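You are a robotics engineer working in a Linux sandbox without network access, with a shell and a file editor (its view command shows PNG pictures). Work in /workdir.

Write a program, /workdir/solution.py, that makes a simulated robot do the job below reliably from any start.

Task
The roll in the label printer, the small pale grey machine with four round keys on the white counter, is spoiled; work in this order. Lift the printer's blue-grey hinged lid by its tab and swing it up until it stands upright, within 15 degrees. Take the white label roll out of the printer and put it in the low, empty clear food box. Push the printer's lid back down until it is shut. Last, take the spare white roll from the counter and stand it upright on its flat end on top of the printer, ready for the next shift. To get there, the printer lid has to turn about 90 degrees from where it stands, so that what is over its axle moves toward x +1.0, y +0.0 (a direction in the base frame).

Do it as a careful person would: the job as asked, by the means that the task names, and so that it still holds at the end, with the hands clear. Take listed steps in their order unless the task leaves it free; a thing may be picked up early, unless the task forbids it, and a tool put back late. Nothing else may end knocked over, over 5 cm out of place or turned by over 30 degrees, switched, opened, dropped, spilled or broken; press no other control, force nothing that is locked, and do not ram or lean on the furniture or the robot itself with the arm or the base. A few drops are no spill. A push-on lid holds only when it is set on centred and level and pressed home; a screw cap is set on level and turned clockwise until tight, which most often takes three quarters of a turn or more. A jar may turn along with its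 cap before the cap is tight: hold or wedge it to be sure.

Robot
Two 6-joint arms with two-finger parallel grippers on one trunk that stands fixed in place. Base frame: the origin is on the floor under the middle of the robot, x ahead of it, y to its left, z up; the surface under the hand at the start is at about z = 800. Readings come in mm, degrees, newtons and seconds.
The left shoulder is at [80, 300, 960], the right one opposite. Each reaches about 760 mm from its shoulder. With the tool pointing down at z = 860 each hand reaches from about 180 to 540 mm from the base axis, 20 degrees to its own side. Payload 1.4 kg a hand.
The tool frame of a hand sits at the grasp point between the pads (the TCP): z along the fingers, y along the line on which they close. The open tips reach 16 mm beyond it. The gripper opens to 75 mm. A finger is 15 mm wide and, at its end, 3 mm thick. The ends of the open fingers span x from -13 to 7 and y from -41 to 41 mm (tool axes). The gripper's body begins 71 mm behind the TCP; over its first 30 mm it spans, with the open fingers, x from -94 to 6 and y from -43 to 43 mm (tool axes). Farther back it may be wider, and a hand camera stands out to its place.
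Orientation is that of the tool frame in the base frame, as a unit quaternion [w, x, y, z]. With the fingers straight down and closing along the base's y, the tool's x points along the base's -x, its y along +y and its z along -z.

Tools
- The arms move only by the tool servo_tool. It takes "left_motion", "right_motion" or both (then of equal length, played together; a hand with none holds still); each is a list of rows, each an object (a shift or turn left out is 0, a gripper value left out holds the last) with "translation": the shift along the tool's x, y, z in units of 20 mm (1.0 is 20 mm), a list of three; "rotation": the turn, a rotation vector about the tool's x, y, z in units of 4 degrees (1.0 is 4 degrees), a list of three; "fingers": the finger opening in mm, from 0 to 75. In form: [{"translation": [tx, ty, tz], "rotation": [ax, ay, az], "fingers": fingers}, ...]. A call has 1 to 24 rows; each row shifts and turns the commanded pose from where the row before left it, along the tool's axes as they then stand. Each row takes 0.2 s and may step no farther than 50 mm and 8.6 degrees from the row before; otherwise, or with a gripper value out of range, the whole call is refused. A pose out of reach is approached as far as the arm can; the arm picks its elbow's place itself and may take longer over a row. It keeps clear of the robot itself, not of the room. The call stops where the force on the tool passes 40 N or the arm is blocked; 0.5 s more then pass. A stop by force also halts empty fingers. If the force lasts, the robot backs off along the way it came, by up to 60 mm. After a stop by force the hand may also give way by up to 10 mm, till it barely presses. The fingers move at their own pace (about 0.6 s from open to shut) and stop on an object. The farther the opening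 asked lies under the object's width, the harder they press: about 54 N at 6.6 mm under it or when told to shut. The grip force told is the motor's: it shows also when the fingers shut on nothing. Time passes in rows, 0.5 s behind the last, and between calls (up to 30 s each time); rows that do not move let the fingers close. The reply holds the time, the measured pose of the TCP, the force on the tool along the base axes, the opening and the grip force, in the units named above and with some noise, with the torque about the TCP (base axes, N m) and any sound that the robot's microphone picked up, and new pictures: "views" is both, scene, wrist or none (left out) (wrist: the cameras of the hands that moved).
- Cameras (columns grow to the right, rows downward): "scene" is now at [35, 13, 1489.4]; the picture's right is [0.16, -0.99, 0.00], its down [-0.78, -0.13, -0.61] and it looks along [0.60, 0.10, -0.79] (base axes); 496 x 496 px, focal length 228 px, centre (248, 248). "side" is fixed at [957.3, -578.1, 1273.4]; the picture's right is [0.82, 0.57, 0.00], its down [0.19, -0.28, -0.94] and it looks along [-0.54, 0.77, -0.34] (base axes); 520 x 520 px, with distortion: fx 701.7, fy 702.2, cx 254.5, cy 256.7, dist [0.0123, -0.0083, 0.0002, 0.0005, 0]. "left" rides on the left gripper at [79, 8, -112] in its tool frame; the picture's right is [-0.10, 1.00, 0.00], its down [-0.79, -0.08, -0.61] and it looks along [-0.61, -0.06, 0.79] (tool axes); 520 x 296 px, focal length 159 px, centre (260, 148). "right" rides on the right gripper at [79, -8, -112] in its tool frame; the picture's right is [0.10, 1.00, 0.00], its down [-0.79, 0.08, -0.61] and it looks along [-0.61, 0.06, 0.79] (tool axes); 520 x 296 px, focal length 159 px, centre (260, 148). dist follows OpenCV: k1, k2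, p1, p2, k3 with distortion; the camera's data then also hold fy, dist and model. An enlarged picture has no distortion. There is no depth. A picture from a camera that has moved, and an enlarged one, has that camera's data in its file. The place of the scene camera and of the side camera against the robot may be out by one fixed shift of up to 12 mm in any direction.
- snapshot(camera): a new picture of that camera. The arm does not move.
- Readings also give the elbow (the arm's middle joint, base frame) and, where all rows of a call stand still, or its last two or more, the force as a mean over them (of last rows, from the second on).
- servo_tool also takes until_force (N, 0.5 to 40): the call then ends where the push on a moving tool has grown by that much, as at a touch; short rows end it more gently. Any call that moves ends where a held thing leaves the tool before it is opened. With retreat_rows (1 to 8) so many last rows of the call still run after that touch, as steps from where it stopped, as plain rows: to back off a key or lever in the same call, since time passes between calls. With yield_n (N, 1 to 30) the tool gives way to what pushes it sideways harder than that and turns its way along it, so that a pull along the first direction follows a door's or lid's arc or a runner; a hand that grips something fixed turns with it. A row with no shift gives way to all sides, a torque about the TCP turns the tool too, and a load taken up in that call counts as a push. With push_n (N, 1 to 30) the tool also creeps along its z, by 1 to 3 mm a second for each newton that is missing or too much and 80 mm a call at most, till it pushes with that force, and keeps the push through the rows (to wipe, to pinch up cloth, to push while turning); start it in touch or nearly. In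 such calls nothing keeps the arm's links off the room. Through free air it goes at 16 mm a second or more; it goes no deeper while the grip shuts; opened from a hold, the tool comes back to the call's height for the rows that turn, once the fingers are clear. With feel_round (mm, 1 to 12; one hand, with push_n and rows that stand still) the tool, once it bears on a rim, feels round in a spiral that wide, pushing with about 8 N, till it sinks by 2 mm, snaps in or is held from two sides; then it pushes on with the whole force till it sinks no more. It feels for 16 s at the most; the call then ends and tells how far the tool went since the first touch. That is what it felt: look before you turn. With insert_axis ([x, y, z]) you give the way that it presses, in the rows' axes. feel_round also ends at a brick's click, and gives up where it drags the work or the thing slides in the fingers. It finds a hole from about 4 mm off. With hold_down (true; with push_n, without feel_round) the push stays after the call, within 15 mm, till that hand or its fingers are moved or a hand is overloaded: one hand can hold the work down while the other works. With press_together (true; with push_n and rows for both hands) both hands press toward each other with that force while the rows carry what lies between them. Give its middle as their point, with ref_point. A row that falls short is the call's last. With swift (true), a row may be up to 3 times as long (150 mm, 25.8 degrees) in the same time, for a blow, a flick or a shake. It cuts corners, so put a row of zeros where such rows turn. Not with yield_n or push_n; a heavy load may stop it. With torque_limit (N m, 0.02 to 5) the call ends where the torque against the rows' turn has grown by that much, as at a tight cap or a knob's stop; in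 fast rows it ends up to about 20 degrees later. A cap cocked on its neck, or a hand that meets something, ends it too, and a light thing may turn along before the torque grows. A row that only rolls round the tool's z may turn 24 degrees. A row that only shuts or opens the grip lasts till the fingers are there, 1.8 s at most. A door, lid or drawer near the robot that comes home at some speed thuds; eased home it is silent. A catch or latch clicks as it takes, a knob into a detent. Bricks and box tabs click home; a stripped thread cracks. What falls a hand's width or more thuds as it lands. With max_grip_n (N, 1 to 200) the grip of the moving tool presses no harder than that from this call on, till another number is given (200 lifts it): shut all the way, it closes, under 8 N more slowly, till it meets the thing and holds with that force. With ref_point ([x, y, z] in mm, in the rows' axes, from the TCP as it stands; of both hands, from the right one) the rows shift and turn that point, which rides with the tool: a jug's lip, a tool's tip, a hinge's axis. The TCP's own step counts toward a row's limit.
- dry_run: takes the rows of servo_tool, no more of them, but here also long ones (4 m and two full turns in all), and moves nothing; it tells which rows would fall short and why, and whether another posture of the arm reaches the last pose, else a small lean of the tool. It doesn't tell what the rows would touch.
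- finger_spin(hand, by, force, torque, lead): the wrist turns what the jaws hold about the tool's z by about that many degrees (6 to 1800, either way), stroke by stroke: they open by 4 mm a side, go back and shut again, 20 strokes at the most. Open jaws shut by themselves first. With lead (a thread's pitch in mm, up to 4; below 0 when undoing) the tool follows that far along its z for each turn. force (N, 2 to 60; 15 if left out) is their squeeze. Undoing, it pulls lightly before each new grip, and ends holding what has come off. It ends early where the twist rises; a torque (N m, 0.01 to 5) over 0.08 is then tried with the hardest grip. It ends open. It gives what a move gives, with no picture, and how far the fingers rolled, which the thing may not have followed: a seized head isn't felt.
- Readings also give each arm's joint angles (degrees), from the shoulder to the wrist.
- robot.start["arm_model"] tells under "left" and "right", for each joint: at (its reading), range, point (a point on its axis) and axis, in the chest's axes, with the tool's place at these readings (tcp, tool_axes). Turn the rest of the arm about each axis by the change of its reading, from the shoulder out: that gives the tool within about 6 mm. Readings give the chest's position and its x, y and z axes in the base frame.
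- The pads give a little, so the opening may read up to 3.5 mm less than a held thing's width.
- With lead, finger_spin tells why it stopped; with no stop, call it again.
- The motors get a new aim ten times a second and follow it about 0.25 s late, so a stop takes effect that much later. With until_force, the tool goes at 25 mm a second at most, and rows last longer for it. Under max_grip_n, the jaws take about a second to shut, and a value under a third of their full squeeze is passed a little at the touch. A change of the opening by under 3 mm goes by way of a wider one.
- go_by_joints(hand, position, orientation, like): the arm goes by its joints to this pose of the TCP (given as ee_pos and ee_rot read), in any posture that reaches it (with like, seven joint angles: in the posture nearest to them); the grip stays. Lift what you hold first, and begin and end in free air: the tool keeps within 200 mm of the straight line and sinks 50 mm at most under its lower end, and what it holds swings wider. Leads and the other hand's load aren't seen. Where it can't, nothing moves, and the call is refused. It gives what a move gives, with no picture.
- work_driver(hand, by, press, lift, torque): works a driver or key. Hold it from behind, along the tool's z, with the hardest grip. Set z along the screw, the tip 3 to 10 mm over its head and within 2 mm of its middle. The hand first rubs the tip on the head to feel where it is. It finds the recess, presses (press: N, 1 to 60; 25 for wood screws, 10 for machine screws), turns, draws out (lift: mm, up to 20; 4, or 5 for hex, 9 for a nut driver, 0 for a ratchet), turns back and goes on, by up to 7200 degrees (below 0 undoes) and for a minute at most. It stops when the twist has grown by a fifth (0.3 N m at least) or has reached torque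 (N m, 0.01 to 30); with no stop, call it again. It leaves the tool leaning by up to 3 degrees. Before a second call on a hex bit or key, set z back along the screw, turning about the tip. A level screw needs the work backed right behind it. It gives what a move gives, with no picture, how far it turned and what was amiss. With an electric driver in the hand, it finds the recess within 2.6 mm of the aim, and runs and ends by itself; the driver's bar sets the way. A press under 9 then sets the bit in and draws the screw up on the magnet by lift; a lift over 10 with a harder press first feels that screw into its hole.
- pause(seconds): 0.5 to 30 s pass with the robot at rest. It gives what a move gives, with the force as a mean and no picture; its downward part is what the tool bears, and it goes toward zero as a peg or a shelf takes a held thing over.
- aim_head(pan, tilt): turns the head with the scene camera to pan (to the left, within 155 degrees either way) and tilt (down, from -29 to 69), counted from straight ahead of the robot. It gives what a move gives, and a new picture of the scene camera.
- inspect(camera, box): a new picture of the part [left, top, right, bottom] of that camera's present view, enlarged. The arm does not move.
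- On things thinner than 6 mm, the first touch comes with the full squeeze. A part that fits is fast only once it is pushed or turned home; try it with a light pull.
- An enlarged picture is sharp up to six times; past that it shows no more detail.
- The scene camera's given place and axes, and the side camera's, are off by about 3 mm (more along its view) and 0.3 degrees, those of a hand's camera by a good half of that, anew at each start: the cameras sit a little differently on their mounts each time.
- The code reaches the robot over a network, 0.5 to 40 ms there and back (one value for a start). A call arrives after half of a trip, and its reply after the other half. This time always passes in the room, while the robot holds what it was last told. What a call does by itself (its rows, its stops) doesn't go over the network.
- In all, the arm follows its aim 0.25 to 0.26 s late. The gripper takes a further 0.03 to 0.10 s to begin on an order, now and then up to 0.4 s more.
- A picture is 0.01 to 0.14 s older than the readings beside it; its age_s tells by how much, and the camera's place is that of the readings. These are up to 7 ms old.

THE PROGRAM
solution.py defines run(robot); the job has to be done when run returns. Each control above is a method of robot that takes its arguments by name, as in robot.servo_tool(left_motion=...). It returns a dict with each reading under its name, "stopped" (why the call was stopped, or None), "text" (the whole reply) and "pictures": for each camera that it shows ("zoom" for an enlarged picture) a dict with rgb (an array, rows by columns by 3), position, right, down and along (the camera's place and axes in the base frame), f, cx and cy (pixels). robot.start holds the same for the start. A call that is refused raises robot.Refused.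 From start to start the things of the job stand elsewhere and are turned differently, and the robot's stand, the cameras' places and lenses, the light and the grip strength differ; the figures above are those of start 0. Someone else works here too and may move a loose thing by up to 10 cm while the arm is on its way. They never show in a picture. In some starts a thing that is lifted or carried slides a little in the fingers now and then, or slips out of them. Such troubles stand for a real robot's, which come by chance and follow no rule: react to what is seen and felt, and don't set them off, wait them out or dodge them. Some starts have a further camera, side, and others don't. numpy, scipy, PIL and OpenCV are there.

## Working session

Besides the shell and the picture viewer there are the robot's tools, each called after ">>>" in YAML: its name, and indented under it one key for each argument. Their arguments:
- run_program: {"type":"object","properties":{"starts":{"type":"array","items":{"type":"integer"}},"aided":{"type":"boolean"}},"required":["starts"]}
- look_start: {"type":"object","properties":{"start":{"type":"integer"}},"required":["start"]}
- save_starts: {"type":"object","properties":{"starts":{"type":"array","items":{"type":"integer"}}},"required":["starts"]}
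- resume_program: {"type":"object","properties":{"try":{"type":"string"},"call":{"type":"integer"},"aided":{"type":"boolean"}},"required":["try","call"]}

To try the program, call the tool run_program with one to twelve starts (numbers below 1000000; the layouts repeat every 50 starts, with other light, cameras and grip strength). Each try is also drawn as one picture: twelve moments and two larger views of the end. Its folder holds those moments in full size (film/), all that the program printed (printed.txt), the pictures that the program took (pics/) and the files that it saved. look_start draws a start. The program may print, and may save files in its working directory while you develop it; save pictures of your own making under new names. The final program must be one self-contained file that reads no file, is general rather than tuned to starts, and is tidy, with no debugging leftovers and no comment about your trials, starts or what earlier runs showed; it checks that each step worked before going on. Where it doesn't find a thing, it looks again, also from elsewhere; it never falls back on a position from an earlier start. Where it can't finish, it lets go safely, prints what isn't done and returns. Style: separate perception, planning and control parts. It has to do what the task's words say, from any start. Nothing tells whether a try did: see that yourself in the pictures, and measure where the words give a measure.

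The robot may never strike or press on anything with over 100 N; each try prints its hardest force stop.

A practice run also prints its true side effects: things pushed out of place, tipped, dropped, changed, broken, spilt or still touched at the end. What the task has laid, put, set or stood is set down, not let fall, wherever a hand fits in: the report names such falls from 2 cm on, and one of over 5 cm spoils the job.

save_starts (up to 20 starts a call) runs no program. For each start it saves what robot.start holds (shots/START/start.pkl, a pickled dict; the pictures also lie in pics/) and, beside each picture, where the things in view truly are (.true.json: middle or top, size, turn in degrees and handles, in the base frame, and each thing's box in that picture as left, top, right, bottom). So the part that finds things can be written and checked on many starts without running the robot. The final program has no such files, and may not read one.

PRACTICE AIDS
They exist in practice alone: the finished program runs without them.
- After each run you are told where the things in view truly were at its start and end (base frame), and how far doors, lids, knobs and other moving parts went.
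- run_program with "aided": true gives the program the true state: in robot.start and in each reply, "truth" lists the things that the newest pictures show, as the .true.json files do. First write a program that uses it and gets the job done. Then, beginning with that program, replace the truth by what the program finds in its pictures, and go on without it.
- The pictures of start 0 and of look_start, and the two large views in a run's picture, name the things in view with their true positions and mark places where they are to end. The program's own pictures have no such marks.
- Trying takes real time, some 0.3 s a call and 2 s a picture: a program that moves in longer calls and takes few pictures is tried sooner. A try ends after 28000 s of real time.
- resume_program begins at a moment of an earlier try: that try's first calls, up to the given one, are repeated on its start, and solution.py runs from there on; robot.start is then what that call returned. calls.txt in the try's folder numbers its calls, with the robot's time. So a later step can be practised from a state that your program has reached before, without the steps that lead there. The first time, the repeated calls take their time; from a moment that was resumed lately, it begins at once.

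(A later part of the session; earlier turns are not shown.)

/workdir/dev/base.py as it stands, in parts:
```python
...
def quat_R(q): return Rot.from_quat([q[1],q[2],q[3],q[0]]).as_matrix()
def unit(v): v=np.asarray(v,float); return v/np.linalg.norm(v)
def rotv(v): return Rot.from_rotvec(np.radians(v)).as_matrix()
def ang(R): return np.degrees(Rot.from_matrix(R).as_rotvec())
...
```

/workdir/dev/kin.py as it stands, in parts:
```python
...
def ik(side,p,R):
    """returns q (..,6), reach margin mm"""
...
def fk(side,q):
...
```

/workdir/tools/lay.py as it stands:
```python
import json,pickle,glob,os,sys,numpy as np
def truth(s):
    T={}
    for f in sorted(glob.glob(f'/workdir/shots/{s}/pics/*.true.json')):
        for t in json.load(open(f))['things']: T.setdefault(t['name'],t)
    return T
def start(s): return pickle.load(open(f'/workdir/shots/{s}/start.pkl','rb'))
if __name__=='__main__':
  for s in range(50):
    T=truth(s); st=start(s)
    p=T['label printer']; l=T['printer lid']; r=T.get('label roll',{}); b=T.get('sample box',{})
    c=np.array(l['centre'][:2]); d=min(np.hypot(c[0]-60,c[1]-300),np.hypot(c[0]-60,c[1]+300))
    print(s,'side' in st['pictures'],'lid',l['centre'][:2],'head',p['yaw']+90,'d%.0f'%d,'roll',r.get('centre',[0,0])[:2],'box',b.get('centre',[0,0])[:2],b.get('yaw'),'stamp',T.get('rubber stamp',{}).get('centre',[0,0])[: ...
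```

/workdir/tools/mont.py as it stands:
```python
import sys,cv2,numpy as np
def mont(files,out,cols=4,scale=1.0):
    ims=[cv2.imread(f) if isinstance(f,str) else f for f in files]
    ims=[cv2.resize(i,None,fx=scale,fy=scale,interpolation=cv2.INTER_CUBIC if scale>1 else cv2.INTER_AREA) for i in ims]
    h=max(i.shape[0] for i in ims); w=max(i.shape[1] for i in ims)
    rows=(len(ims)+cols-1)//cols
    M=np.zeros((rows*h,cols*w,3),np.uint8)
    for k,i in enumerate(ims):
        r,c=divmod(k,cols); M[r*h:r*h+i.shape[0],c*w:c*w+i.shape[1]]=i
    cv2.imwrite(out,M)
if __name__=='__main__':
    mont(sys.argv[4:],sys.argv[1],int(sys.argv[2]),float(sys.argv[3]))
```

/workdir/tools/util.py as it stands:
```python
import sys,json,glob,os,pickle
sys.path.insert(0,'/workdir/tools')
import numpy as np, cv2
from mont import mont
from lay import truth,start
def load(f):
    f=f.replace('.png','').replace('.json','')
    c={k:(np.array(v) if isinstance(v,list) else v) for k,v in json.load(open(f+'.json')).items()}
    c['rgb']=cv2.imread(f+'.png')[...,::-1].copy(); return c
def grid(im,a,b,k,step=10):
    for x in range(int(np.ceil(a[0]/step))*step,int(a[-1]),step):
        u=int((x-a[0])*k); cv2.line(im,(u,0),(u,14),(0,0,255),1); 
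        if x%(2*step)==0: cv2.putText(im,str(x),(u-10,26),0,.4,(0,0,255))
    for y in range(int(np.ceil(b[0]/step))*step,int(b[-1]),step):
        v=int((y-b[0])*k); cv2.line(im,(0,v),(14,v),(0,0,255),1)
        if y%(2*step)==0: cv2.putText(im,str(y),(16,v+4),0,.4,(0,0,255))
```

```bash
cd /workdir; cat > dev/vis.py <<'E'
class View:
    def __init__(self, pic):
        self.rgb = np.asarray(pic['rgb'])
        self.grey = self.rgb.astype(np.float32).mean(2)
        self.pos = np.array(pic['position'], float)
        self.axes = Rot.from_matrix(np.stack([pic['right'], pic['down'], pic['along']], 1)).as_matrix()
        self.f, self.centre = pic['f'], np.array([pic['cx'], pic['cy']]) - 0.5
    def project(self, pts):
        d = (pts - self.pos) @ self.axes
        return self.centre + self.f * d[..., :2] / np.maximum(d[..., 2:], 1.0)
    def sample(self, img, uv):
        flat = uv.reshape(-1, 2).astype(np.float32); n = len(flat); pad = -n % 1024
        m = np.concatenate([flat, np.zeros((pad, 2), np.float32)]).reshape(-1, 1024, 2)
        out = cv2.remap(img, m, None, cv2.INTER_LINEAR, borderMode=cv2.BORDER_CONSTANT, borderValue=(np.nan,)*3)
        return out.reshape((-1,) + img.shape[2:])[:n].reshape(uv.shape[:-1] + img.shape[2:])
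def seg(a,b,side,gap=4.,inset=2.):
    a,b=np.array(a,float),np.array(b,float); L=np.linalg.norm(b-a); t=(b-a)/L
    s=np.linspace(inset,L-inset,max(2,int(L/gap))); P=a+s[:,None]*t
    return np.stack([P,np.tile(t,(len(s),1)),np.tile(np.array(side,float),(len(s),1))],1)
def rect(u0,u1,v0,v1,w,out=1,gap=4.):
    return np.concatenate([seg([u0,v0,w],[u0,v1,w],[-out,0,0],gap),seg([u1,v0,w],[u1,v1,w],[out,0,0],gap),seg([u0,v0,w],[u1,v0,w],[0,-out,0],gap),seg([u0,v1,w],[u1,v1,w],[0,out,0],gap)])
def circ(c,r,out,n=16):
    a=np.arange(n)*2*np.pi/n; N=np.stack([np.cos(a),np.sin(a),0*a],1)
    return np.stack([np.array(c)+r*N,np.cross([0,0,1.],N),out*N],1)
def find_edges(view,img,P,T,N,reach):
    uv=view.project(P); t=view.project(P+T)-uv; t/=np.linalg.norm(t,axis=1,keepdims=True)+1e-9
    n=t[:,::-1]*[1,-1]; k=((view.project(P+N)-uv)*n).sum(1); n*=np.sign(k)[:,None]; k=np.abs(k)
    s=np.linspace(-1,1,25)*np.maximum(reach*k,1.5)[:,None]
    at=uv[:,None]+s[...,None]*n[:,None]
    g=sum(view.sample(img,at+.7*n[:,None]+j*t[:,None])-view.sample(img,at-.7*n[:,None]+j*t[:,None]) for j in(-1.5,0,1.5))/3
    ok=np.isfinite(g).all(1); g=np.nan_to_num(g); i=np.argmax(g*(1-.4*np.linspace(-1,1,25)**2),1); r=np.arange(len(g)); peak=g[r,i]
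    w=np.maximum(g-.6*peak[:,None],0)*(np.abs(s-s[r,i][:,None])<np.maximum(1.5,2*(s[:,1]-s[:,0]))[:,None])
    off=(w*s).sum(1)/(w.sum(1)+1e-9)
    return uv+off[:,None]*n,n,k,np.where(ok&(i>0)&(i<24),peak,0)
def place(E,x,base):
    R=base[1]@rotv(x[3:]); return base[0]+x[:3]+(E[:,0]-MID)@R.T+base[1]@MID,E[:,1]@R.T,E[:,2]@R.T
MID=np.array([-165.,0,-3])
def fit(view,E,base,x,sigma,reaches=(5,3,2,1.2,1.2)):
    img=cv2.GaussianBlur(np.sqrt(view.grey+8),(0,0),.6); x=np.array(x,float); sigma=np.array(sigma,float)
    for reach in reaches:
        tgt,n,k,peak=find_edges(view,img,*place(E,x,base),reach); ok=peak>.25
        res=lambda x:((view.project(place(E,x,base)[0])-tgt)*n).sum(1)
        for it in range(4):
            r=res(x); J=np.stack([(res(x+d)-r)/1e-2 for d in np.eye(6)*1e-2],1)
            w=ok/(1+(r/np.maximum(.25*reach*k,.3))**2)**2
            H=J.T@(w[:,None]*J)/.5**2+np.diag(sigma**-2); x=x-np.linalg.solve(H,J.T@(w*r)/.5**2+x/sigma**2)
    r=res(x); good=ok&(np.abs(r)<np.maximum(.5*k,.7))
    return x,good.mean(),np.sqrt((r[good]**2).mean()),np.linalg.inv(H)
KEYS=[56.25,18.75,-18.75,-56.25]
def panel_tone(u,v):
    t=np.full(u.shape,.85)
    t[(u>-215.5)&(u<-116.5)&(abs(v)<78)]=.35
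    t[(u>-153)&(u<-127)&(abs(v)>5)&(abs(v)<71.5)]=.03
    for k in KEYS: t[np.hypot(u+183,v-k)<11.3]=.25
    t[(u>-108)&(u<0)&(abs(v)<85)]=.4
    return t
def coarse(view,base,sigma,rng,n=2500,rounds=7):
    U,V=np.meshgrid(np.arange(-235,-60,1.),np.arange(-100,100.5,1.)); tone=panel_tone(U,V)
    mean=np.zeros(6); L=np.diag(sigma).astype(float)
    for it in range(rounds):
        blur=max(2,8*.7**it); T=cv2.GaussianBlur(tone,(0,0),blur)[4::9,4::9].ravel(); P=np.stack([U[4::9,4::9].ravel(),V[4::9,4::9].ravel(),np.full(T.shape,-3.)],1)
        img=cv2.GaussianBlur(view.grey,(0,0),blur*.7*view.f/np.linalg.norm(base[0]+base[1]@MID-view.pos))
        X=mean+rng.normal(size=(n,6))@L.T
        R=base[1]@Rot.from_rotvec(np.radians(X[:,3:])).as_matrix()
        W=(P-MID)@R.transpose(0,2,1)+(base[0]+base[1]@MID+X[:,:3])[:,None]
        g=view.sample(img,view.project(W)); m=np.isfinite(g); g=np.nan_to_num(g); c=m.sum(1,keepdims=True)+1e-9
        g=(g-g.sum(1,keepdims=True)/c)*m; t=(T-(T*m).sum(1,keepdims=True)/c)*m
        sc=(g*t).sum(1)/np.sqrt((g*g).sum(1)*(t*t).sum(1)+1e-9)*(c[:,0]>.4*len(T))-.004*((X/sigma)**2).sum(1)
        top=X[np.argsort(-sc)[:40]]; mean=top.mean(0); L=np.linalg.cholesky(1.3*np.cov(top.T)+1e-3*np.eye(6))
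    return mean,sc.max()
GROUPS={'pf':seg([-215.5,-78,-3],[-215.5,78,-3],[-1,0,0]),'pb':seg([-116.5,-78,-3],[-116.5,78,-3],[1,0,0]),
 'ps':np.concatenate([seg([-215.5,s*78,-3],[-116.5,s*78,-3],[0,s,0]) for s in(1,-1)]),
 'wf':np.concatenate([seg([-153,s*5,-3],[-153,s*71.5,-3],[-1,0,0]) for s in(1,-1)]),
 'wb':np.concatenate([seg([-127,s*5,-3],[-127,s*71.5,-3],[1,0,0]) for s in(1,-1)]),
 'wo':np.concatenate([seg([-153,s*71.5,-3],[-127,s*71.5,-3],[0,s,0]) for s in(1,-1)]),
 'wi':np.concatenate([seg([-153,s*5,-3],[-127,s*5,-3],[0,-s,0]) for s in(1,-1)])}
E
cat > /tmp/t.py <<'E'
exec(open('/workdir/tools/util.py').read()); exec(open('/workdir/dev/base.py').read()); exec(open('/workdir/dev/kin.py').read()); exec(open('/workdir/dev/vis.py').read())
rng=np.random.default_rng(0); E=np.concatenate(list(GROUPS.values())); ALL={}
for run in ('007_start9','007_start3'):
    lid,out=pickle.load(open(f'/workdir/runs/{run}/cal.pkl','rb')); ims=[]; ALL[run]=[]
    ax=unit(lid['axis']); base=(np.array(lid['pivot']),np.stack([np.cross(ax,[0,0,1]),ax,[0,0,1]],1))
    for o in out:
        v=View(o[1]); sig=np.array([14,14,10,3,3,3.]) if o[0]!='scene' else np.array([10,10,8,.3,.3,1])
        x0,sc=coarse(v,base,sig,rng); x,good,rms,C=fit(v,E,base,x0,sig)
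        R=base[1]@rotv(x[3:]); p=base[0]+x[:3]+base[1]@MID-R@MID
        ALL[run].append((o,p,R,good,base))
        if o[0]!='scene':
            pr=np.array(o[2][o[0]+'_ee_pos']); Rr=quat_R(o[2][o[0]+'_ee_rot']); dR=base[1]@R.T; pt=base[0]+dR@(pr-p)
            print(o[0][0],'%.2f %.2f %.2f'%(sc,good,rms),'dp',pt-pr,'dR',ang(dR),'q',np.round(np.delete(o[2][o[0]+'_joint angles'],2)).astype(int))
        else: print('scene',x,good,rms)
        im=v.rgb[...,::-1].copy()
        for q in v.project(place(E,x,base)[0]): cv2.circle(im,tuple(np.round(q).astype(int)),1,(0,0,255),-1)
        ims.append(im)
mont(ims[1:17],'/workdir/view/a.png',4,.7); pickle.dump(ALL,open('/tmp/all.pkl','wb'))
E
python3 /tmp/t.py
```

```text
scene [-5.6  6.7  2.2  0.3  0.9 -0.1] 0.985981308411215 0.26663478410136676
l 0.88 0.86 0.23 dp [  4.1  10.1 -18.4] dR [ 4.1  2.  -1.5] q [ 46  -8 124  13  94  38]
l 0.81 0.38 0.14 dp [-22.6   5.3  10.6] dR [ 5.4 -0.5  0.2] q [ 40   3  91  67 100 -32]
l 0.89 0.49 0.28 dp [-16.5  12.1  14.3] dR [3.  1.2 1.3] q [  6   7  97  52  54 -33]
l 0.79 0.76 0.16 dp [  5.9  10.  -11.9] dR [ 5.1  1.6 -1.1] q [ 59 -20 132  25 128  -7]
l 0.86 0.80 0.12 dp [  1.6   9.9 -11.7] dR [ 4.9  1.8 -1.3] q [ 58 -16 110  53 126  37]
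l 0.86 0.90 0.29 dp [  0.9   2.  -13.1] dR [ 1.1  2.8 -1. ] q [ 10 -49 151  22  50 -70]
l 0.85 0.94 0.27 dp [  1.1   6.6 -17.5] dR [ 2.8  2.4 -1.2] q [ 29 -25 138  17  84  80]
l 0.88 0.36 0.21 dp [-11.2   6.1  -6.7] dR [ 1.9 -2.3 -1.7] q [24 15 96 39 70 33]
l 0.87 0.92 0.24 dp [-0.5  8.7 -7.9] dR [ 2.1  2.1 -1.2] q [29 15 90 53 74 39]
l 0.93 0.68 0.31 dp [ 2.4  4.5 -7. ] dR [ 1.5  4.8 -1.4] q [ 20  28  74  57  71 -11]
l 0.88 0.94 0.22 dp [ -0.5   7.5 -10. ] dR [ 3.1  2.5 -1. ] q [ 33  -9 110  42  82 -20]
l 0.85 0.41 0.22 dp [-23.8   1.6   4.7] dR [ 5.8 -1.7  1.1] q [ 31   6  90  66  82 -23]
l 0.86 0.45 0.21 dp [-16.4   8.7   2.3] dR [3.8 0.7 1. ] q [ 20   5 108  41  69 -12]
l 0.90 0.86 0.25 dp [-0.7  6.3 -5.5] dR [ 2.9  2.8 -1. ] q [ 28   8  88  56  73 -17]
l 0.86 0.86 0.22 dp [ 0.9  8.9 -9.5] dR [ 3.1  2.2 -1.1] q [34 10 99 39 78  1]
l 0.83 0.94 0.24 dp [ 1.5 11.3 -9.9] dR [ 4.   1.8 -1. ] q [ 55 -33 137  51 100 -64]
r 0.80 0.78 0.17 dp [-2.2  0.3 -4.7] dR [-1.7 -3.3  2.7] q [66 11 90 52 98 21]
r 0.81 0.78 0.15 dp [1.3 2.9 3.8] dR [-1.9 -2.7  2.9] q [ 42   4 108  43  78 -88]
r 0.78 0.75 0.18 dp [4.7 2.8 0.5] dR [-1.7 -2.   2.9] q [ 44  32  68  58  80 -68]
r 0.81 0.89 0.29 dp [-2.1 -0.4  1. ] dR [-1.9 -3.2  2.6] q [ 40   3  98  51  78 -15]
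r 0.92 0.72 0.24 dp [ 1.1 -0.2  1.9] dR [-2.6 -3.4  1.4] q [ 45   5 115   6  79 -43]
r 0.81 0.89 0.28 dp [-3.3  0.3  0.6] dR [-2.4 -3.4  2.1] q [ 41  -5 104  42  81  -5]
r 0.91 0.92 0.27 dp [-4.1  0.7 -4. ] dR [-1.8 -2.8  3. ] q [ 61  40  42  79 104  50]
r 0.82 0.87 0.26 dp [-1.1  1.1  3.1] dR [-2.1 -3.4  2.4] q [ 39   3  96  50  76 -47]
r 0.86 0.55 0.17 dp [ 0.2 -0.8 -1. ] dR [-1.9 -3.6  2.2] q [ 68  -5 124  18  98 -33]
r 0.86 0.79 0.23 dp [-3.9  0.1  1.8] dR [-3.2 -3.   1.5] q [ 57  -8 128   6 109 -17]
r 0.91 0.61 0.15 dp [-2.4  2.4 -5.4] dR [-2.7 -3.3  2.1] q [ 74  25  71  56 119  18]
r 0.92 0.79 0.24 dp [-1.8  2.4 -3.6] dR [-1.3 -3.4  3.1] q [55 38 50 73 84 -8]
r 0.76 0.72 0.19 dp [ 2.1 -1.   2.9] dR [-2.  -2.6  2.6] q [ 28  21  78  54  73 -44]
r 0.88 0.78 0.22 dp [ 0.3  4.5 -0.5] dR [-1.5 -2.9  2.9] q [ 56  18  83  67  85 -56]
r 0.90 0.74 0.28 dp [ 0.2 -0.3  2. ] dR [-1.2 -2.9  3. ] q [ 49  22  67  65  81 -37]
r 0.65 0.59 0.25 dp [  3.6 -11.    1.4] dR [ 0.5 -0.3  2.6] q [ 54 -14 130   6 118 -47]
scene [-2.5  1.7  2.8 -0.1  0.8  0.5] 0.9953271028037384 0.22253422556954686
l 0.90 0.71 0.19 dp [-6.8  0.6  1.1] dR [ 1.2 -2.5 -1.3] q [ 47   9 104  14  95  39]
l 0.84 0.85 0.31 dp [-7.6 -4.4  5. ] dR [ 0.7 -2.1 -1.7] q [ 42  23  65  74 101 -30]
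l 0.89 0.86 0.30 dp [-2.2  3.1  6.1] dR [ 0.7 -2.4 -1.7] q [ 14  21  81  50  57 -24]
l 0.90 0.79 0.19 dp [-8.3 -1.1  2.8] dR [ 1.6 -1.8 -1.1] q [ 56  -1 118  19 126 -10]
l 0.89 0.81 0.20 dp [-10.7  -3.7   2. ] dR [ 1.3 -1.8 -1.6] q [ 55   2  94  50 124  35]
l 0.88 0.79 0.25 dp [-7.3  5.1  6.8] dR [ 0.9 -2.7 -0.9] q [ 25 -28 145   2  62 -61]
l 0.84 0.78 0.22 dp [-8.8  1.7  2.8] dR [ 1.3 -2.8 -1.2] q [ 34  -7 125  11  88  84]
l 0.90 0.75 0.33 dp [-5.6 -0.3  3.1] dR [ 0.7 -3.3 -1.7] q [29 33 70 45 72 37]
l 0.89 0.94 0.32 dp [-3.9  1.2  1.7] dR [ 0.2 -3.1 -1.7] q [32 34 63 60 75 42]
l 0.91 0.92 0.34 dp [-5.4 -0.2  5.2] dR [ 1.1 -2.4 -1.3] q [ 37   8  93  41  84 -18]
l 0.90 0.94 0.32 dp [-5.  -2.2  5.4] dR [ 0.8 -2.4 -1.8] q [ 34  25  66  71  83 -20]
l 0.88 0.50 0.32 dp [-19.4   2.6   9.4] dR [ 2.3 -5.6  1.1] q [26 20 88 42 72 -7]
l 0.91 0.71 0.27 dp [-6.3  0.7  3.8] dR [ 0.4 -3.7 -1.5] q [ 32  28  61  63  75 -14]
l 0.89 0.79 0.28 dp [-3.9  0.8  1.8] dR [ 0.5 -3.3 -1.5] q [36 28 75 45 79  4]
l 0.87 0.82 0.27 dp [-6.6 -0.7  3.4] dR [ 0.5 -1.9 -1.5] q [ 52 -12 125  43  99 -66]
l 0.89 0.79 0.19 dp [-6.  -1.3  0.1] dR [ 0.5 -2.5 -1.5] q [55  7 94 50 93 -1]
r 0.80 0.79 0.17 dp [-3.3 -0.3  5.1] dR [ 0.6 -0.6 -0.2] q [  27    6  103   48   72 -102]
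r 0.79 0.75 0.17 dp [-0.9  0.8  1.9] dR [ 0.6  0.2 -0.1] q [ 33  33  65  62  76 -79]
r 0.77 0.89 0.31 dp [-7.   1.1  3.3] dR [ 0.5 -1.1 -0.1] q [ 26   6  94  56  72 -28]
r 0.93 0.69 0.24 dp [-4.3 -0.9  3.7] dR [ 0.1 -0.7  0.3] q [ 32   6 113   9  68 -52]
r 0.89 0.80 0.18 dp [-7.9  3.4 -2.3] dR [ 0.9 -0.4 -0.3] q [ 52  10  91  70 113 103]
r 0.79 0.87 0.28 dp [-8.3  1.4  3.7] dR [ 0.4 -1.1  0. ] q [ 25  -2 100  46  72 -17]
r 0.93 0.90 0.26 dp [-6.9  2.2 -1.1] dR [ 0.9 -0.7  0.1] q [ 50  32  56  71 100  40]
r 0.81 0.82 0.23 dp [-6.6  1.1  4.7] dR [ 0.5 -1.  -0.1] q [ 24   7  92  55  70 -60]
r 0.82 0.56 0.19 dp [-5.9  0.5 -0.2] dR [ 0.8 -0.6  0.5] q [ 52 -11 130  18  87 -45]
r 0.84 0.78 0.21 dp [-8.   2.3  2.2] dR [ 0.2 -0.7  0.6] q [ 40 -11 130   3  95 -27]
r 0.89 0.64 0.17 dp [-6.2  4.  -3.9] dR [ 0.3 -0.6 -0. ] q [ 63  15  85  47 114   8]
r 0.93 0.82 0.27 dp [-6.1  2.4 -0.5] dR [ 0.8 -1.  -0. ] q [ 44  35  56  72  81 -18]
r 0.80 0.78 0.17 dp [-2.6 -1.3  4.3] dR [ 0.6 -0.7 -0. ] q [ 17  30  66  62  69 -54]
r 0.88 0.71 0.30 dp [-15.3  -0.3  -5.9] dR [ 1.  -2.5  1. ] q [ 48 -25 128  34 116 105]
r 0.87 0.72 0.15 dp [-6.5  4.3  1.3] dR [ 0.5 -0.8 -0.2] q [ 44  14  86  68  83 -69]
r 0.92 0.67 0.21 dp [-6.9  1.9  2.6] dR [ 0.6 -1.2  0.2] q [ 38  22  68  67  76 -48]
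```

View /workdir/view/a.png

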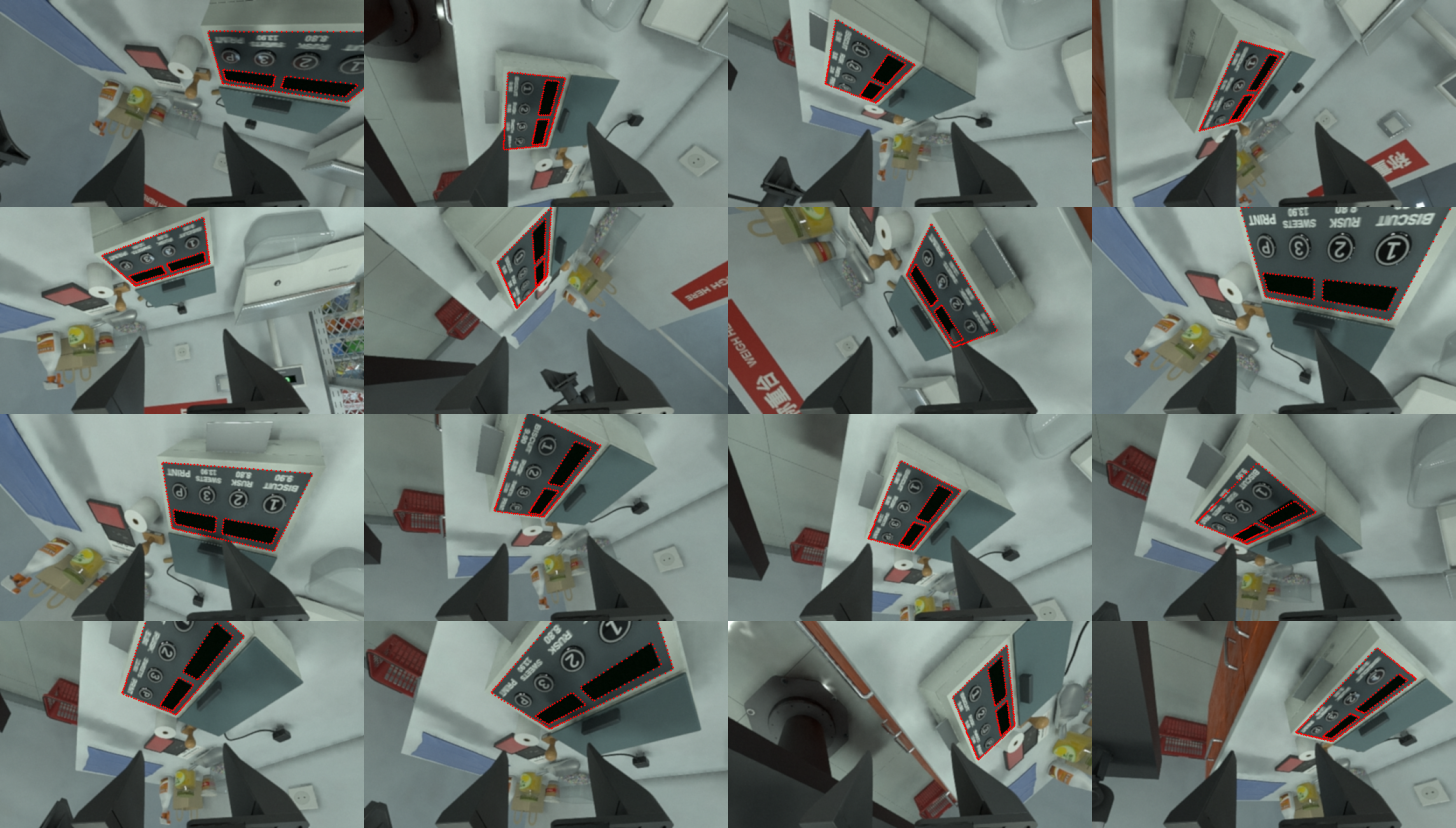

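```bash
cd /workdir; cat > /tmp/t.py <<'E'
exec(open('/workdir/tools/util.py').read()); exec(open('/workdir/dev/base.py').read()); exec(open('/workdir/dev/kin.py').read()); exec(open('/workdir/dev/vis.py').read())
from scipy.optimize import least_squares
np.set_printoptions(precision=2)
ALL=pickle.load(open('/tmp/all.pkl','rb'))
def model(g):
    pf,pb,ps,wf,wb,wi,wo,ri,ro,rh=g; w=-3
    def sg(a,b,s,n): 
        a,b=np.array(a,float),np.array(b,float); t=unit(b-a); P=a+np.linspace(.04,.96,n)[:,None]*(b-a); return np.stack([P,np.tile(t,(n,1)),np.tile(np.array(s,float),(n,1))],1)
    def rc(u0,u1,v0,v1,nu,nv): return [sg([u0,v0,w],[u0,v1,w],[-1,0,0],nv),sg([u1,v0,w],[u1,v1,w],[1,0,0],nv),sg([u0,v0,w],[u1,v0,w],[0,-1,0],nu),sg([u0,v1,w],[u1,v1,w],[0,1,0],nu)]
    return np.concatenate(rc(pf,pb,-ps,ps,24,38)+rc(wf,wb,wi,wo,6,16)+rc(wf,wb,-wo,-wi,6,16)+[circ([-183,k,rh],r,o) for k in KEYS for r,o in((ri,1),(ro,-1))])
g=np.array([-215.5,-116.5,78,-153,-127,5,71.5,9.0,10.3,1.]); V=[]
for run in ALL:
    for o,p,R,good,base in ALL[run]:
        if good>.75: v=View(o[1]); V.append([v,cv2.GaussianBlur(np.sqrt(v.grey+8),(0,0),.6),(p,R),np.zeros(6),o[0]])
for it in range(4):
    D=[find_edges(v,img,*place(model(g),x,b),1.2 if it else 2) for v,img,b,x,_ in V]
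    def res(y):
        E=model(y[:10]); return np.concatenate([((v[0].project(place(E,y[10+6*i:16+6*i],v[2])[0])-d[0])*d[1]).sum(1)*(d[3]>.25) for i,(v,d) in enumerate(zip(V,D))])
    n=len(model(g)); S=np.zeros((n*len(V),10+6*len(V)),bool); S[:,:10]=1
    for i in range(len(V)): S[i*n:(i+1)*n,10+6*i:16+6*i]=1
    r=least_squares(res,np.concatenate([g]+[v[3] for v in V]),loss='cauchy',f_scale=.4,jac_sparsity=S,x_scale='jac',max_nfev=40); g=r.x[:10]
    for i,v in enumerate(V): v[3]=r.x[10+6*i:16+6*i]
    print(g,np.median(abs(r.fun[r.fun!=0])))
E
python3 /tmp/t.py
```

```text
[-215.05 -116.65   78.13 -152.34 -127.69    5.67   70.84    8.1    10.51    0.56] 0.1614939495728126
[-214.98 -116.81   78.11 -152.4  -127.83    5.66   70.83    8.1    10.5     0.53] 0.15770659255344174
[-214.93 -116.98   78.08 -152.47 -127.98    5.67   70.78    8.08   10.49    0.51] 0.15413577757705688
[-214.9  -117.1    78.05 -152.54 -128.08    5.67   70.75    8.08   10.48    0.49] 0.15246224748011095
```

```bash
cd /workdir; sed -i 's/cv2.GaussianBlur(np.sqrt(v.grey+8),(0,0),.6)/cv2.GaussianBlur(16*(v.grey\/255)**float(sys.argv[1]),(0,0),.6)/; s/^g=np.array.*; V/g=np.array([-215.5,-117.5,78,-153.5,-127.5,5,71.5,9.0,10.3,0.]); V/; s/max_nfev=40/max_nfev=100,tr_options=dict(atol=1e-10,btol=1e-10)/; s/range(4):/range(3):/' /tmp/t.py; python3 /tmp/t.py 1 & python3 /tmp/t.py 1.3 | sed 's/^/g1.3 /'; wait
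```

```text
[-214.8  -117.71   77.87 -153.13 -128.39    5.45   70.66    8.05   10.37    0.34] 0.1367345973545171
[-214.76 -117.78   77.82 -153.14 -128.47    5.48   70.63    8.05   10.38    0.39] 0.14266410140944893
[-214.75 -117.81   77.81 -153.15 -128.5     5.48   70.61    8.04   10.38    0.39] 0.14215166873450433
g1.3 [-214.85 -117.7    77.91 -153.31 -128.25    5.32   70.77    8.08   10.35    0.32] 0.13316182313734995
g1.3 [-214.8  -117.77   77.86 -153.34 -128.34    5.34   70.72    8.07   10.35    0.36] 0.13754428472494784
g1.3 [-214.8  -117.79   77.85 -153.35 -128.36    5.34   70.71    8.06   10.35    0.36] 0.13748765317762507
```

```bash
cd /workdir; cat >> dev/vis.py <<'E'
PANEL=np.concatenate([rect(-215.1,-117.6,-78,78,-3),rect(-153.4,-128.2,5.3,70.9,-3),rect(-153.4,-128.2,-70.9,-5.3,-3)]+[circ([-183,k,.3],r,o,10) for k in KEYS for r,o in((8.1,1),(10.35,-1))])
E
sed -i 's/img=cv2.GaussianBlur(np.sqrt(view.grey+8),(0,0),.6)/img=cv2.GaussianBlur(16*(view.grey\/255)**1.2,(0,0),.6)/' dev/vis.py
cat > /tmp/t.py <<'E'
exec(open('/workdir/tools/util.py').read()); exec(open('/workdir/dev/base.py').read()); exec(open('/workdir/dev/kin.py').read()); exec(open('/workdir/dev/vis.py').read())
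from scipy.optimize import least_squares
np.set_printoptions(precision=1)
ALL=pickle.load(open('/tmp/all.pkl','rb'))
for run in ALL:
  for side in('left','right'):
    M=[]
    for o,p,R,good,base in ALL[run]:
        if o[0]!=side or good<.6: continue
        v=View(o[1]); x,good,rms,C=fit(v,PANEL,(p,R),np.zeros(6),[50,50,50,20,20,20],(2,1.2,1.2))
        if good<.7: continue
        R2=R@rotv(x[3:]); p2=p+x[:3]+R@MID-R2@MID
        pr=np.array(o[2][side+'_ee_pos']); Rr=quat_R(o[2][side+'_ee_rot']); dR=base[1]@R2.T
        M.append((ik(side,pr,Rr)[0],base[0]+dR@(pr-p2),dR@Rr,ik(side,o[3],o[4])[0]))
    def pred(y,q,qc,mode):
        d=y[:6].copy()
        if mode>=2:
            a=np.radians(q); t4=np.sin(a[1]+a[2]+a[3]); t3=np.sin(a[1]+a[2]-.24); t2=np.sin(a[1])
            d[1]+=y[12]*(t2*.45+t3*.35+t4*.2); d[2]+=y[13]*(t3*.64+t4*.36); d[3]+=y[14]*t4
        if mode>=3: d+=y[15]*np.clip((qc-q)/.2,-1,1)
        p,R=fk(side,q+d)
        return p+y[6:9]+R@y[9:12],R
    for mode in (0,1,2,3):
        sig=np.array([3]*6+[2 if mode==0 else 20]*3+[1.5]*3+[1.]*4)
        def res(y): return np.concatenate([np.concatenate([(pred(y,q,qc,mode)[0]-p)/1.,ang(pred(y,q,qc,mode)[1]@R.T)/.3]) for q,p,R,qc in M]+[y/sig])
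        r=least_squares(res,np.zeros(16),loss='soft_l1'); e=r.fun[:-16].reshape(-1,6)
        print(run,side,mode,len(M),'rms',np.round(np.sqrt((e**2).mean(0))*[1,1,1,.3,.3,.3],2).tolist(),r.x)
E
python3 /tmp/t.py
```

```text
007_start9 left 0 11 rms [1.08, 0.86, 0.82, 0.17, 0.48, 0.21] [-0.3  0.4  1.   3.  -0.6 -1.7 13.6 -0.5 -0.1 -1.6 -0.4 -0.4  0.   0.   0.   0. ]
007_start9 left 1 11 rms [1.07, 0.83, 0.84, 0.17, 0.47, 0.21] [-0.3  0.3  1.   3.  -0.6 -1.6 14.1 -0.6 -0.5 -1.6 -0.4 -0.7  0.   0.   0.   0. ]
007_start9 left 2 11 rms [1.04, 0.76, 0.74, 0.15, 0.4, 0.21] [-0.3 -0.5  1.2  3.1 -0.7 -1.7 15.2 -1.8 -1.2 -1.6 -0.6 -1.2  1.1 -0.1  0.2  0. ]
007_start9 left 3 11 rms [1.05, 0.77, 0.7, 0.15, 0.41, 0.21] [-0.3 -0.4  1.3  3.  -0.7 -1.7 15.1 -1.7 -1.  -1.6 -0.6 -1.1  1.1 -0.1  0.2 -0. ]
007_start9 right 0 14 rms [0.99, 0.74, 1.07, 0.15, 0.41, 0.24] [ 0.4  0.4 -0.  -0.4  1.3 -3.5 -2.9  3.5  0.3  1.8 -0.5 -0.8  0.   0.   0.   0. ]
007_start9 right 1 14 rms [0.91, 0.77, 1.04, 0.15, 0.41, 0.25] [ 0.2  0.4  0.1 -0.5  1.2 -3.7 -4.3  4.6  1.1  2.1 -0.7 -0.5  0.   0.   0.   0. ]
007_start9 right 2 14 rms [0.89, 0.74, 1.01, 0.14, 0.4, 0.25] [ 0.2 -0.3  0.4 -0.4  1.3 -3.7 -3.4  5.6  0.   2.2 -0.7 -0.8  0.7 -0.2 -0.   0. ]
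007_start9 right 3 14 rms [0.79, 0.59, 1.06, 0.15, 0.41, 0.22] [ 0.2 -0.5  0.  -0.3  1.3 -3.6 -3.   5.3 -0.9  2.1 -0.6 -1.3  1.2  0.1  0.  -0.1]
007_start3 left 0 15 rms [1.05, 0.72, 0.76, 0.21, 0.16, 0.19] [ 0.2 -0.1  0.7 -1.5  0.3 -2.1 -4.2  0.7  0.1 -0.8 -1.  -3.6  0.   0.   0.   0. ]
007_start3 left 1 15 rms [1.06, 0.74, 0.73, 0.21, 0.16, 0.19] [ 0.2 -0.   0.7 -1.6  0.3 -2.1 -4.8  0.9  0.8 -0.8 -1.  -3.2  0.   0.   0.   0. ]
007_start3 left 2 15 rms [1.06, 0.75, 0.75, 0.2, 0.15, 0.19] [ 0.2 -0.2  0.6 -1.6  0.3 -2.1 -4.7  0.7  0.2 -0.7 -1.1 -3.2  0.3  0.   0.2  0. ]
007_start3 left 3 15 rms [0.87, 0.61, 0.94, 0.19, 0.17, 0.17] [ 0.2 -0.2  0.5 -1.7  0.3 -2.2 -5.   0.7  0.4 -0.6 -1.1 -3.4  0.4  0.1  0.2 -0.1]
007_start3 right 0 15 rms [1.09, 0.82, 0.79, 0.1, 0.33, 0.17] [-0.5 -0.   0.3 -0.8 -0.9 -0.3 -6.2  2.6 -0.1  0.3 -0.7 -1.4  0.   0.   0.   0. ]
007_start3 right 1 15 rms [1.04, 0.84, 0.77, 0.09, 0.34, 0.18] [-0.6  0.   0.2 -0.7 -1.  -0.4 -6.9  3.3 -0.4  0.3 -0.8 -1.3  0.   0.   0.   0. ]
007_start3 right 2 15 rms [1.0, 0.86, 0.72, 0.08, 0.32, 0.18] [-0.7 -0.6  0.2 -0.7 -1.  -0.4 -6.3  4.2 -1.2  0.4 -0.8 -1.5  0.7  0.1  0.   0. ]
007_start3 right 3 15 rms [0.93, 0.75, 0.73, 0.1, 0.33, 0.15] [-0.7 -0.6  0.1 -0.6 -1.  -0.4 -6.3  4.1 -1.7  0.4 -0.8 -1.7  0.8  0.2  0.  -0. ]
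```

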